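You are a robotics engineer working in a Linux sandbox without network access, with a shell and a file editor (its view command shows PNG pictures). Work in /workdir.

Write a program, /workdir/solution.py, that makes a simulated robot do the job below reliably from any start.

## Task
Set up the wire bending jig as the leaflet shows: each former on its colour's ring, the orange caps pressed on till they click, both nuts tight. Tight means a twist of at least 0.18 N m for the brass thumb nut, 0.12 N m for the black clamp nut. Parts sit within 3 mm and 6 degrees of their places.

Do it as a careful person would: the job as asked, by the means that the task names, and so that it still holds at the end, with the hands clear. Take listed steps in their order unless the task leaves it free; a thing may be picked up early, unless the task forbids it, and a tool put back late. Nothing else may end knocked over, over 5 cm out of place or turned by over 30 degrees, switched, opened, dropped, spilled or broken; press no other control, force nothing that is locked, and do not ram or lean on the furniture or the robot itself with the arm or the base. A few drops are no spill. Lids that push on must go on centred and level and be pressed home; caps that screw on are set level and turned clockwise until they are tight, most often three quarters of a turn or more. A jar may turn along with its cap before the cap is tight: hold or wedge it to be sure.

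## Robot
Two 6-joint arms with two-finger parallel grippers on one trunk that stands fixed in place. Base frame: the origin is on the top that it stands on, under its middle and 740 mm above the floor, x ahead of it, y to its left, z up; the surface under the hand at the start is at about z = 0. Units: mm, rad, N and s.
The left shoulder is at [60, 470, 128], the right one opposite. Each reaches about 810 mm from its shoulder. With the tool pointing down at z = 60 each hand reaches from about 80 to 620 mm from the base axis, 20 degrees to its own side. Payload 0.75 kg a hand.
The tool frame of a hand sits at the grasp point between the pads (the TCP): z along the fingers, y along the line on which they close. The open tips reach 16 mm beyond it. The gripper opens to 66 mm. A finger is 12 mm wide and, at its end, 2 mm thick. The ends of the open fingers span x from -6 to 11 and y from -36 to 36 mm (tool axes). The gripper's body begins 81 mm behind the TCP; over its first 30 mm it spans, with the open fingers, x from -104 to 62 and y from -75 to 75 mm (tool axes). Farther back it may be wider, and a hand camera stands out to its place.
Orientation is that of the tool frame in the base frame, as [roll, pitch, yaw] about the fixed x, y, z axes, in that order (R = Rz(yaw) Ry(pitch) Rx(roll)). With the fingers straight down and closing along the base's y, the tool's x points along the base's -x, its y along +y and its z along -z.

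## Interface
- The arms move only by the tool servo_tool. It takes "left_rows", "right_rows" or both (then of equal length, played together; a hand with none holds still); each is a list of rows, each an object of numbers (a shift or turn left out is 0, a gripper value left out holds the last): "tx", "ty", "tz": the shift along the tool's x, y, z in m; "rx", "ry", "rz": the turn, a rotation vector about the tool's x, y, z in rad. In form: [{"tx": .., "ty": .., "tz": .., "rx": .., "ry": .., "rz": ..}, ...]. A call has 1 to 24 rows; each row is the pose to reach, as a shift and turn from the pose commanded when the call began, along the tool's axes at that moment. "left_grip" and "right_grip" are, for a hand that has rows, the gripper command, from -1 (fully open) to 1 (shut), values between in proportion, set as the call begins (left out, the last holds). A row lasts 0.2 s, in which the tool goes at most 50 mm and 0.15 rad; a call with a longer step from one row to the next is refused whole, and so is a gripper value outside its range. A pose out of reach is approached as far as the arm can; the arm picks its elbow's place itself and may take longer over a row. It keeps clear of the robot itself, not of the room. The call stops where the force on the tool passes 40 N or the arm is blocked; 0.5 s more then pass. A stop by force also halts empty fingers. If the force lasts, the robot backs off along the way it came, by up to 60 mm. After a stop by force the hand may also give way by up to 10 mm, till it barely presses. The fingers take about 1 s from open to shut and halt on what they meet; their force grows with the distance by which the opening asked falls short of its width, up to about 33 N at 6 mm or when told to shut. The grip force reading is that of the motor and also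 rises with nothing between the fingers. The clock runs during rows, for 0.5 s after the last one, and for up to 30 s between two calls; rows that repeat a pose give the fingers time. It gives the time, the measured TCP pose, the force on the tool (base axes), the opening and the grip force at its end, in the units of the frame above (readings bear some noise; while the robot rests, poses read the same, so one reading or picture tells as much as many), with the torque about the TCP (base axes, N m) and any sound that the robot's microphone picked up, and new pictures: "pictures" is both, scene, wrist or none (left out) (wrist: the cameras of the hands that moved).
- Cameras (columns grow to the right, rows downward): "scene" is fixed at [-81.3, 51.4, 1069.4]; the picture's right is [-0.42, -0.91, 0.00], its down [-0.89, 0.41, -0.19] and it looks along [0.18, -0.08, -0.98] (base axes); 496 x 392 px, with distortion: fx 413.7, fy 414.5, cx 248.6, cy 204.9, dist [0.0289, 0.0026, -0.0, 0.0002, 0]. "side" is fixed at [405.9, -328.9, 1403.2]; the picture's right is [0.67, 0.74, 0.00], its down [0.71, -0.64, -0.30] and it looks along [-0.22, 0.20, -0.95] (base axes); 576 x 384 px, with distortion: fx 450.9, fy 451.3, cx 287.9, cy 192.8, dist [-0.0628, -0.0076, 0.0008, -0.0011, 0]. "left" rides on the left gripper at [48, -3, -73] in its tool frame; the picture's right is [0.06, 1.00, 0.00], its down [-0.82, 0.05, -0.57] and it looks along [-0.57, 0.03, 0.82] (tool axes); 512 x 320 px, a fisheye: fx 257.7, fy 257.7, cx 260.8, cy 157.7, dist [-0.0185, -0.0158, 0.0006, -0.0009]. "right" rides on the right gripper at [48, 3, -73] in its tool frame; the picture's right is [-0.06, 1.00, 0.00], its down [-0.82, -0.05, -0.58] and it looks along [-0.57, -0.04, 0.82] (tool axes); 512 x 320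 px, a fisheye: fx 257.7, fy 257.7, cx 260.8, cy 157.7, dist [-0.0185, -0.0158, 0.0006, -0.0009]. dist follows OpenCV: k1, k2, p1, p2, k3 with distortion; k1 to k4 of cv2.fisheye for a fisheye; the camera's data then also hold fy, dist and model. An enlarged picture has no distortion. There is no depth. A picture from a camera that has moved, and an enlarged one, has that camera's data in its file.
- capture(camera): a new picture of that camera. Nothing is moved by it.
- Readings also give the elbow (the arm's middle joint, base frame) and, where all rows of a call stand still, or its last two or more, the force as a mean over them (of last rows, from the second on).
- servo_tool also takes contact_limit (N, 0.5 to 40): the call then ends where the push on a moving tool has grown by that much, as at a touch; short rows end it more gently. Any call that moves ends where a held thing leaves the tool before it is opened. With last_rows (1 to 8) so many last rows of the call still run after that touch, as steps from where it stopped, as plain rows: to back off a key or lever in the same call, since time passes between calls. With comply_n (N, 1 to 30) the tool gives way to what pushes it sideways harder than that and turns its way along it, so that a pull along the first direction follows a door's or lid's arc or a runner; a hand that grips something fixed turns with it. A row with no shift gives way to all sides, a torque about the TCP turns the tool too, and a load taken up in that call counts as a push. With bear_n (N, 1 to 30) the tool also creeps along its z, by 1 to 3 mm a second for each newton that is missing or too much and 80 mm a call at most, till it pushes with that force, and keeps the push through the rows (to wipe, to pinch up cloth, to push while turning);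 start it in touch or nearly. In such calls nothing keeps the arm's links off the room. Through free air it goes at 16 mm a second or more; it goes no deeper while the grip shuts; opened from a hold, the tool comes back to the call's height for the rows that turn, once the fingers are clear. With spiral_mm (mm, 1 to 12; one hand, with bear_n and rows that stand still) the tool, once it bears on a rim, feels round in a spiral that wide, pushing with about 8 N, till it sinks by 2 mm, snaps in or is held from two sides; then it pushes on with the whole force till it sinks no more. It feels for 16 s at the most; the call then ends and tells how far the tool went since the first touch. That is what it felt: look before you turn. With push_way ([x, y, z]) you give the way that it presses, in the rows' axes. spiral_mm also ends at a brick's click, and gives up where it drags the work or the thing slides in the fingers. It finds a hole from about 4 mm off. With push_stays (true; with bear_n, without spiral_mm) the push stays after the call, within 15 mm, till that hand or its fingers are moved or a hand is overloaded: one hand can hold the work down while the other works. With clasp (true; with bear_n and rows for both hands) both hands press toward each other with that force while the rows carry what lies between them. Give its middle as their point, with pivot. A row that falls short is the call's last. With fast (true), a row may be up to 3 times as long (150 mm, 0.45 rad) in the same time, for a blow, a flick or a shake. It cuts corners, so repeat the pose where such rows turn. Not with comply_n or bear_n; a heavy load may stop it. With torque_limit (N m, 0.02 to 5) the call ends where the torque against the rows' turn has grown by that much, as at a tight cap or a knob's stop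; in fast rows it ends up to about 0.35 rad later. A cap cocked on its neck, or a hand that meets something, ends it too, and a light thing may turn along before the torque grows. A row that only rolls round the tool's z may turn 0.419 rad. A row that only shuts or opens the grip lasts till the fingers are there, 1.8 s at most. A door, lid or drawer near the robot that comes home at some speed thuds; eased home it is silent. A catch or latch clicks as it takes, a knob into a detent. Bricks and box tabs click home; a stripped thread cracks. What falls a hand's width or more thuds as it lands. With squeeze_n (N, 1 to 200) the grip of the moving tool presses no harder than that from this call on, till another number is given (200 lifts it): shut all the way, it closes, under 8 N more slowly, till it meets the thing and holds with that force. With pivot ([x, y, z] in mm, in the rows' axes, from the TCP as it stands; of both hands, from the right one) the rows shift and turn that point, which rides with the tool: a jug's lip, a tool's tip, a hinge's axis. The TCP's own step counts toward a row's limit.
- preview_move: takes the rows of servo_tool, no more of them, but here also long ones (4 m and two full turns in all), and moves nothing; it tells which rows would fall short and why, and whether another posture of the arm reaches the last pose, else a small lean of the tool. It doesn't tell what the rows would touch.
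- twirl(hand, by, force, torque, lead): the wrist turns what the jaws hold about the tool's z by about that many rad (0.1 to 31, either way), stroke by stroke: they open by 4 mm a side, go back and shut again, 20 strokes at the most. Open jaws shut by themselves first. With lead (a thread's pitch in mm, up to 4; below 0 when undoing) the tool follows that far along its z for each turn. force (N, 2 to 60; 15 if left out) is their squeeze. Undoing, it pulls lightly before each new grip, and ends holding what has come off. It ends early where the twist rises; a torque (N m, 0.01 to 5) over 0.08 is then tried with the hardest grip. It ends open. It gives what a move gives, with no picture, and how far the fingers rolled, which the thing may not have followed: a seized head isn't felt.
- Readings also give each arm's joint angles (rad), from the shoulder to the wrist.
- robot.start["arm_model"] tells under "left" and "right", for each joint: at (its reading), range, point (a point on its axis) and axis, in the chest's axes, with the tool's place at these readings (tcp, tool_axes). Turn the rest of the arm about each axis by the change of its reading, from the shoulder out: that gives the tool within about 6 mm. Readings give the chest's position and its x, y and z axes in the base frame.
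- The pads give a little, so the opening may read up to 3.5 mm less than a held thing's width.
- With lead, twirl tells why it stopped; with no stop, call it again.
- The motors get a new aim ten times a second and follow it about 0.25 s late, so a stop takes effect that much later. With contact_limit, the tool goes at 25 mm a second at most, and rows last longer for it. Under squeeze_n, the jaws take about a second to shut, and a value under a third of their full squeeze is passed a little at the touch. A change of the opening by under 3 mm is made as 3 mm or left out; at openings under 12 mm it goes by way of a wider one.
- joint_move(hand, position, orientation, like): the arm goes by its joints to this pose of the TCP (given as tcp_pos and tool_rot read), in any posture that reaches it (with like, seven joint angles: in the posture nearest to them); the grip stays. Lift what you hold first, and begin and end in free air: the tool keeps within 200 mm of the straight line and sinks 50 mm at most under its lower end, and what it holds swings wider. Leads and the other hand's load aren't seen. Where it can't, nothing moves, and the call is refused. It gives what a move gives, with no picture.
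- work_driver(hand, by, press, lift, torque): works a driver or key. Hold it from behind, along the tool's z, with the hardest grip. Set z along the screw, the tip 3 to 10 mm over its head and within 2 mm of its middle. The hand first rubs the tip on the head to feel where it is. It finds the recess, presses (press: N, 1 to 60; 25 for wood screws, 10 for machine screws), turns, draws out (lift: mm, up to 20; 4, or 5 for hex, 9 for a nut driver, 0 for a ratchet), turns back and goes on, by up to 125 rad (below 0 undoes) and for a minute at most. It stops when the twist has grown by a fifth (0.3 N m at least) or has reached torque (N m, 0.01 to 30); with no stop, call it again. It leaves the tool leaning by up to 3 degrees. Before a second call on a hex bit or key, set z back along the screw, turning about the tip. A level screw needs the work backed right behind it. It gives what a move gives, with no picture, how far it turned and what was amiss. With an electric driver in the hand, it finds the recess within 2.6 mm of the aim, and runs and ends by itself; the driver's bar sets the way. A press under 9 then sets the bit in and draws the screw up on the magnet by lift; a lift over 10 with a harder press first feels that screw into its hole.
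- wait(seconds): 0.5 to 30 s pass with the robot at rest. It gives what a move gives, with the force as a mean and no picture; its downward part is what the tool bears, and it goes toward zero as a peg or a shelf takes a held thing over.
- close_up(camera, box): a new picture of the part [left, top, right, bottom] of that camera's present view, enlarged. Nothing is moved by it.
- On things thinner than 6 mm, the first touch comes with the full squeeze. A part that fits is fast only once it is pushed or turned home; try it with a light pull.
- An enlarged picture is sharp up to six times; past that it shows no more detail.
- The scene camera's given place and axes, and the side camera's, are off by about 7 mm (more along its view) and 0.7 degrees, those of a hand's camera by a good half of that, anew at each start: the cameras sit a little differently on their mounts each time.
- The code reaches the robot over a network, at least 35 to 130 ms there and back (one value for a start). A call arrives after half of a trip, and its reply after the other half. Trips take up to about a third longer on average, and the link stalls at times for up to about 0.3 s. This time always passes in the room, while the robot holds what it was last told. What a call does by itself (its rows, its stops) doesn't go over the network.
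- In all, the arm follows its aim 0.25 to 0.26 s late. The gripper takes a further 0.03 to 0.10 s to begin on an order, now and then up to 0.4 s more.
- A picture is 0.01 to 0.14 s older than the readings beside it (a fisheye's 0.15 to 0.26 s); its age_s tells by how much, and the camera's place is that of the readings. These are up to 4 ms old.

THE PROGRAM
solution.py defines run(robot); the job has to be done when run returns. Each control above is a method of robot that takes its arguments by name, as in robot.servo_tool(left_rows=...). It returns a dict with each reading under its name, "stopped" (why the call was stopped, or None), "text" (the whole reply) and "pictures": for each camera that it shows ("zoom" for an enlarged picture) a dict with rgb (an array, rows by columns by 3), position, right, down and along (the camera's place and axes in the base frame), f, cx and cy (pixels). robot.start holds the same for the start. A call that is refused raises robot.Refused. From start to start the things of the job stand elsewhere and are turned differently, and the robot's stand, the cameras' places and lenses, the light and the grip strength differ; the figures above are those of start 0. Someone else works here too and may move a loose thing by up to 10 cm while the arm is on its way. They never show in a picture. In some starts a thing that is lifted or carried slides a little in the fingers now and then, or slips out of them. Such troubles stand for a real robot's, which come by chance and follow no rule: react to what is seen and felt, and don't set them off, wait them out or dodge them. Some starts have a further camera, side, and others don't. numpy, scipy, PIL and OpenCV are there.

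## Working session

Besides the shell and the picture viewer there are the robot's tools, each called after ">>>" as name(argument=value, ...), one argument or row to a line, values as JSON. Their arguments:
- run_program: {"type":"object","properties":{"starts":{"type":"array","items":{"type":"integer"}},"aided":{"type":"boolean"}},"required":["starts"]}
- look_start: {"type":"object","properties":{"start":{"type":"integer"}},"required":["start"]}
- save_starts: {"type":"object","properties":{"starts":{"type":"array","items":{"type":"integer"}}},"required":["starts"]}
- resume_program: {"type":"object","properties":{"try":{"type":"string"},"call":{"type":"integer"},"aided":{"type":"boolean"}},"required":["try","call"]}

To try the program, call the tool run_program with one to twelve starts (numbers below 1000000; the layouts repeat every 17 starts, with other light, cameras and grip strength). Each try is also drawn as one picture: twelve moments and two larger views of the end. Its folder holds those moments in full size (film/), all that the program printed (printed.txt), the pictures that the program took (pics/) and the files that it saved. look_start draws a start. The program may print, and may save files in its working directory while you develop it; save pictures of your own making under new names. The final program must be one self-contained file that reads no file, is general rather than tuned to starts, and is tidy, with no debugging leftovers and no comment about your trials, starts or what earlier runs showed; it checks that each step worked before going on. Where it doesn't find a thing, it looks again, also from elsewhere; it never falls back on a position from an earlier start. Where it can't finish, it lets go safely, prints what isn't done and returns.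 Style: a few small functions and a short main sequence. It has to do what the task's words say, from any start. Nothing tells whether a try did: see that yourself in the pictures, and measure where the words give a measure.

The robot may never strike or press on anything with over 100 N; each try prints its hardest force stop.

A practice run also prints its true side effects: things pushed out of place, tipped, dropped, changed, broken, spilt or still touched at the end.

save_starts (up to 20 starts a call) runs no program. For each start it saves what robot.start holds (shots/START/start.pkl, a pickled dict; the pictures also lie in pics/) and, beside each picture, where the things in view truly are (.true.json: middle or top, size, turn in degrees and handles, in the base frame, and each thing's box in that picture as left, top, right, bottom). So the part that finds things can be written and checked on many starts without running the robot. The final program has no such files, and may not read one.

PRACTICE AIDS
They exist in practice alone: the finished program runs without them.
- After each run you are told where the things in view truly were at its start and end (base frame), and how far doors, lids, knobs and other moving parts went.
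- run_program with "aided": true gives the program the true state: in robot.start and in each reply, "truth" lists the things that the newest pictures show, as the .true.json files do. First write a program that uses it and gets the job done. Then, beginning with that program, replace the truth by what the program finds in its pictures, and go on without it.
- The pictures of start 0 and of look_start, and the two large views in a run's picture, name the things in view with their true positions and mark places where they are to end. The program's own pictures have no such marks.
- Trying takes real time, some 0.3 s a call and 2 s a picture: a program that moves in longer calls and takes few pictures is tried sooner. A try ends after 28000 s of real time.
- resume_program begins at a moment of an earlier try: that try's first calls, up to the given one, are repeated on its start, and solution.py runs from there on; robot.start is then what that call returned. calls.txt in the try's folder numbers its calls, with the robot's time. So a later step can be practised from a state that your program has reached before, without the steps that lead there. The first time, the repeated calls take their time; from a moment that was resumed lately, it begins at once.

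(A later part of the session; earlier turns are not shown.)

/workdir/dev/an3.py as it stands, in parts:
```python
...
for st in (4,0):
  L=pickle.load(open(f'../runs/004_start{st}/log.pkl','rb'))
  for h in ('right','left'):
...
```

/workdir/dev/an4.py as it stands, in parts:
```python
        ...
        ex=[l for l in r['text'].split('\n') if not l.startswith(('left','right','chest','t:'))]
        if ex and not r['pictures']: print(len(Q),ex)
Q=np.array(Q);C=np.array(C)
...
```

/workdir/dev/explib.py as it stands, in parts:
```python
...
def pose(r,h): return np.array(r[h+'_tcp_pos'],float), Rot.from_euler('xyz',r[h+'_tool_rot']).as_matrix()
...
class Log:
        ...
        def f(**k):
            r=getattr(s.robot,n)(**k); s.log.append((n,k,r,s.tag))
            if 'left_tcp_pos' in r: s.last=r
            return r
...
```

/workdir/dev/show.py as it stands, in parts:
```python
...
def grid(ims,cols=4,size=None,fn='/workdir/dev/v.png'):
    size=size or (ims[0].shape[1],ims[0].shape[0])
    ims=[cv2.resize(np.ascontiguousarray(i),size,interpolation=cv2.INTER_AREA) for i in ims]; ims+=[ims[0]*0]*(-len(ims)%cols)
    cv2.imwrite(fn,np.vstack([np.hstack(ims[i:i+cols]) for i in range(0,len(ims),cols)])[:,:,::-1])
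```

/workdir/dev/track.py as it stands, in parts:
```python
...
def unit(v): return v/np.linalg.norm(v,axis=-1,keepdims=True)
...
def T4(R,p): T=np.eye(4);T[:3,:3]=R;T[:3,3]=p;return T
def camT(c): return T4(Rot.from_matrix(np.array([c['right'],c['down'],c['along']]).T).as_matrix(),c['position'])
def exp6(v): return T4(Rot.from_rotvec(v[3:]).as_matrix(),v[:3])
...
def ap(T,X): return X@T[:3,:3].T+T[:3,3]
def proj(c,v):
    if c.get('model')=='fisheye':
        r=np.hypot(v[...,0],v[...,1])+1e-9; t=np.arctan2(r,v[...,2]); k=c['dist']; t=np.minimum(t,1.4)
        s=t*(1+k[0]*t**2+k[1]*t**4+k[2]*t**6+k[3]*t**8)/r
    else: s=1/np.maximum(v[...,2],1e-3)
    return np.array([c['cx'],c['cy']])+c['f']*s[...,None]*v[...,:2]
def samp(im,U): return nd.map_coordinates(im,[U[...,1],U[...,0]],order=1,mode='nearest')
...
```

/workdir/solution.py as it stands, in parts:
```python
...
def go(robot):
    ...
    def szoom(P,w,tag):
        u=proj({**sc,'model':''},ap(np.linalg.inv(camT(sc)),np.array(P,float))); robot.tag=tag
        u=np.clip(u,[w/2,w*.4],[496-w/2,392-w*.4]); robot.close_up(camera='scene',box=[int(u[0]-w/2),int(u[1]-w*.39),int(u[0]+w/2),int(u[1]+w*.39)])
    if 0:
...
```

View /workdir/dev/v.png

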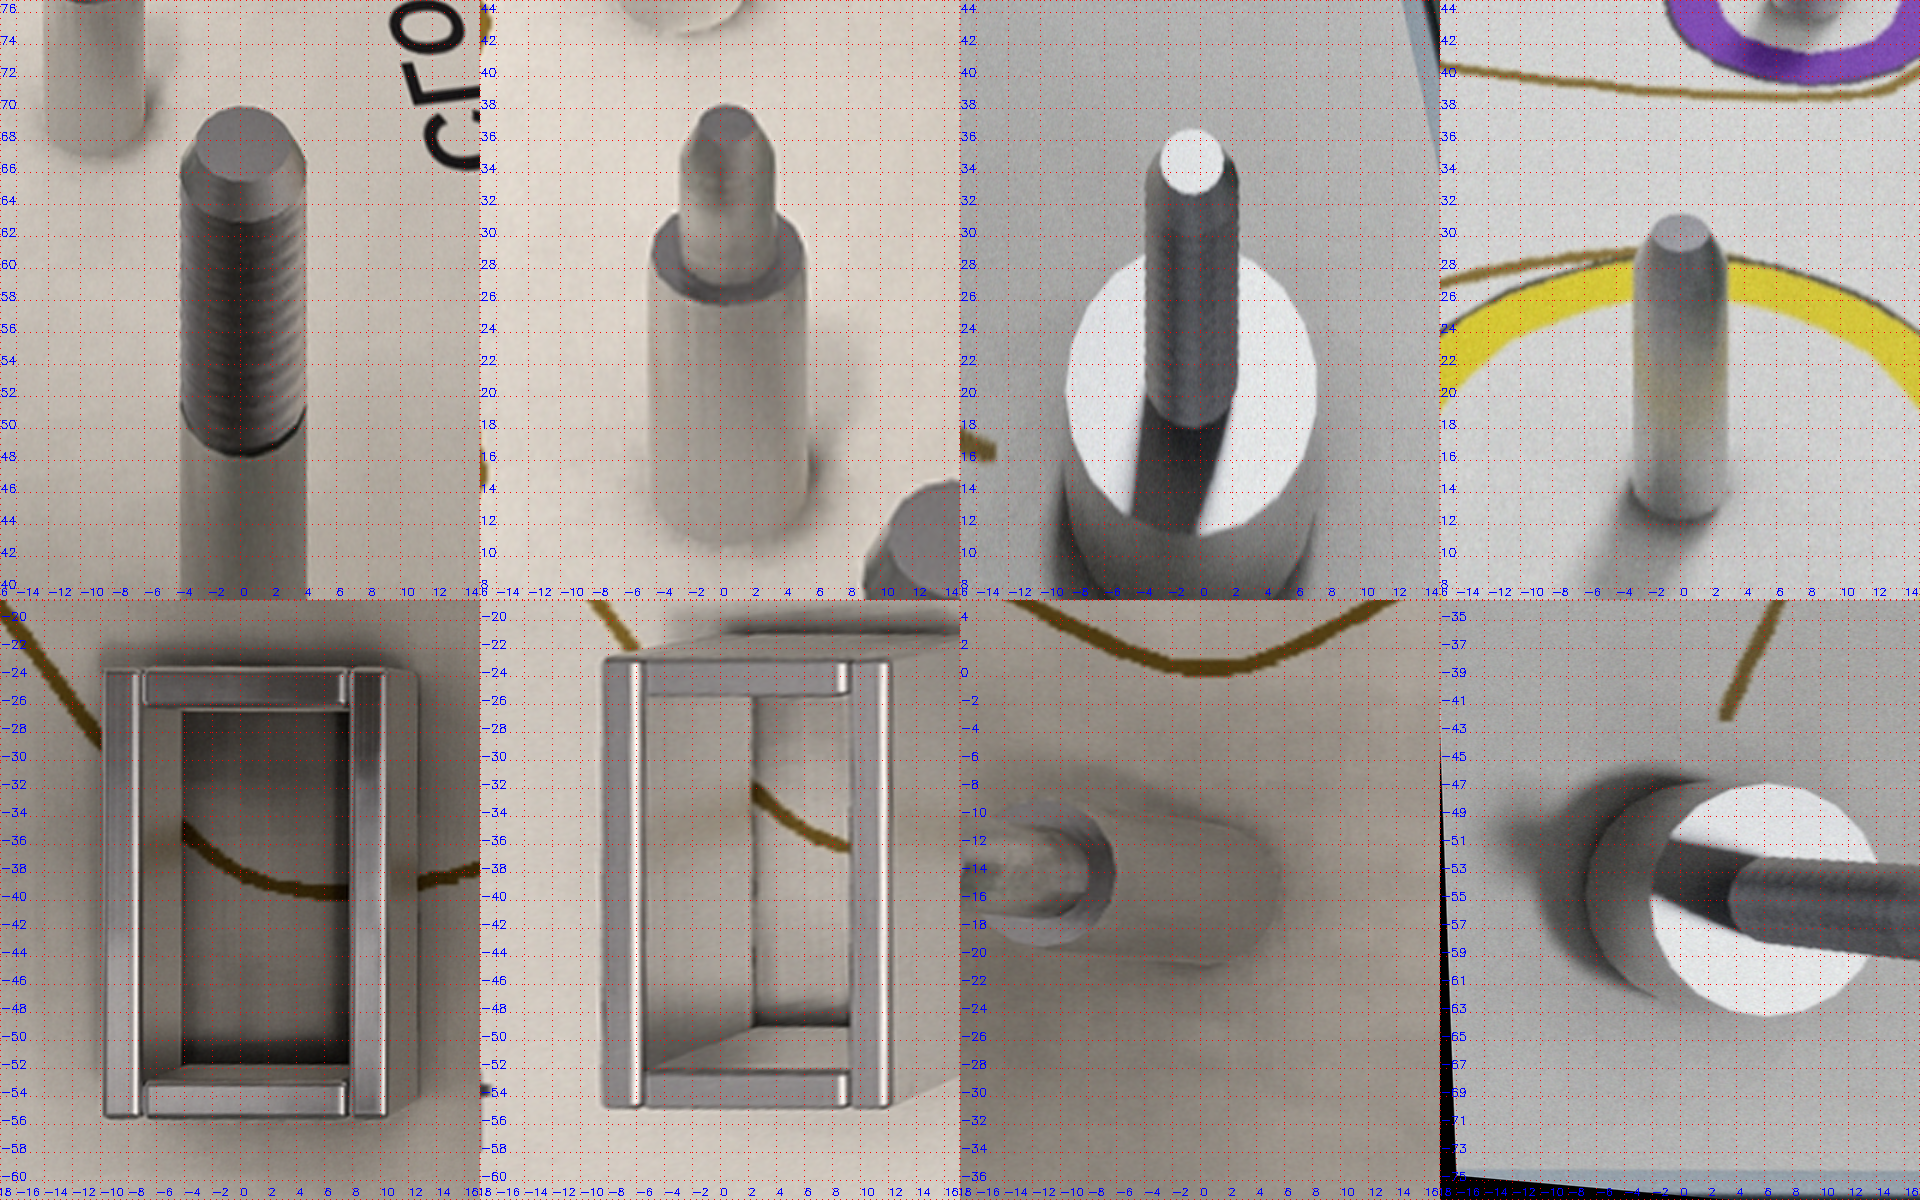

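```bash
cd /workdir/dev
cat > fing.py <<'E'
import pickle; from track import *; from explib import pose; from show import grid
from scipy.optimize import least_squares
np.set_printoptions(precision=2,suppress=True,linewidth=200)
HE={(4,'right'):[1.08,2.69,1.56,-.04,.53,.02],(4,'left'):[.84,3.88,7.04,-.33,.13,-.26],(0,'right'):[2.27,1.39,1.3,.21,.21,.11],(0,'left'):[-3.23,2.81,1.75,-.25,.02,-.18],(7,'right'):[-.9,-.26,-5.04,.24,.16,-.57],(7,'left'):[-.7,1.71,1.59,.06,.01,.21]}
S=[]
for st in (4,0,7):
    L=pickle.load(open(f'../runs/004_start{st}/log.pkl','rb'))
    for n,k,r,t in L:
        if t=='fing' and n=='close_up':
            h=k['camera']; X=np.linalg.inv(T4(*pose(last,h)[::-1]))@camT(last['pictures'][h]); e=np.array(HE[st,h]); e[3:]=np.radians(e[3:])
            if last[h+'_finger_gap']>10: S.append((list(HE).index((st,h)),X@exp6(e),last[h+'_finger_gap'],r['pictures']['zoom'],nd.gaussian_filter(r['pictures']['zoom']['rgb'].astype('f').mean(2),.7),last['pictures'][h]))
        else: last=r
def pts(g,f):
    P=np.array([[f[3],f[4],0],[f[0],f[1]+f[2],16],[f[0],f[1],16],[-f[0],f[1],16],[f[5],f[6],0]]); out=[];tg=[]
    for s in (1,-1):
        Q=(P+[0,g/2,0])*[1,s,1]
        for a,b,n in zip(Q,Q[1:],(14,2,10,14)):
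            t=np.linspace(.15,.85,n)[:,None] if n>2 else np.array([[.4],[.6]]); out.append(a+t*(b-a)); tg.append(np.tile(unit(b-a),(n,1)))
    return np.vstack(out),np.vstack(tg)
x=np.r_[5.5,0,2,11,8,-11,.7,np.zeros(36)]
def U(x,s):
    P,T=pts(s[2],x); M=np.linalg.inv(s[1]@exp6(x[7+6*s[0]:13+6*s[0]])); u=proj(s[3],ap(M,P)); return u,unit(proj(s[3],ap(M,P+.1*T))-u)[:,::-1]*[1,-1]*np.repeat([1,-1],40)[:,None]
for R in (15,10,5,3,3):
    ob=[]
    for s in S:
        u,n=U(x,s); d=np.arange(-R,R,.1); E=np.abs(np.gradient(samp(s[4],u[:,None]+d[None,:,None]*n[:,None]),axis=1)); E=nd.gaussian_filter1d(E,7,axis=1); ob.append((u+d[E.argmax(1)][:,None]*n,n,(u[:,0]>5)&(u[:,0]<507)))
    o=least_squares(lambda x:np.r_[np.concatenate([((U(x,s)[0]-a)*n).sum(1)*k for s,(a,n,k) in zip(S,ob)]),x[7:]*np.tile([.3,.3,.3,1000,1000,1000],6)],x,loss='soft_l1',f_scale=.5,max_nfev=12,x_scale='jac'); x=o.x
print(x[:7],np.median(abs(o.fun))); print(x[7:].reshape(6,6)*[1,1,1,57,57,57])
ims=[]
for s in (S[0],S[4],S[14]):
    im=cv2.resize((255*(s[5]['rgb']/255.)**.6).astype('uint8'),None,fx=1.25,fy=1.25); M=np.linalg.inv(s[1]@exp6(x[7+6*s[0]:13+6*s[0]]))
    for sg in (1,-1):
        P=np.array([[a*xx,sg*(s[2]/2+y),z] for a in (1,-1) for xx,y,z in ((5,0,16),(5,2,16),(20,2,-26),(17,17,-18),(29,3,-42),(29,25,-42),(18,25,-70),(18,3,-70))])
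        Q=(P[:,None,None]+np.linspace(0,1,6)[:,None]*(P[None,:,None]-P[:,None,None])).reshape(-1,3)
        cv2.polylines(im,[cv2.convexHull((proj(s[5],ap(M,Q))*1.25).astype('int32'))],True,(255,0,0))
    ims.append(im)
grid(ims,3)
E
python3 fing.py
```

```text
[  5.    -0.07   1.5    8.66   7.15 -10.38   1.38] 0.39502879953493464
[[ 1.06  3.34 -0.75  0.   -0.28  0.07]
 [-0.15  3.13  0.02 -0.01 -0.45 -0.11]
 [ 0.68  3.68 -0.52 -0.   -0.25  0.  ]
 [-1.18  2.87  0.79 -0.    0.05  0.03]
 [ 0.07  2.97  0.74 -0.   -0.15  0.31]
 [-1.06  3.32 -0.06  0.    0.07 -0.4 ]]
```

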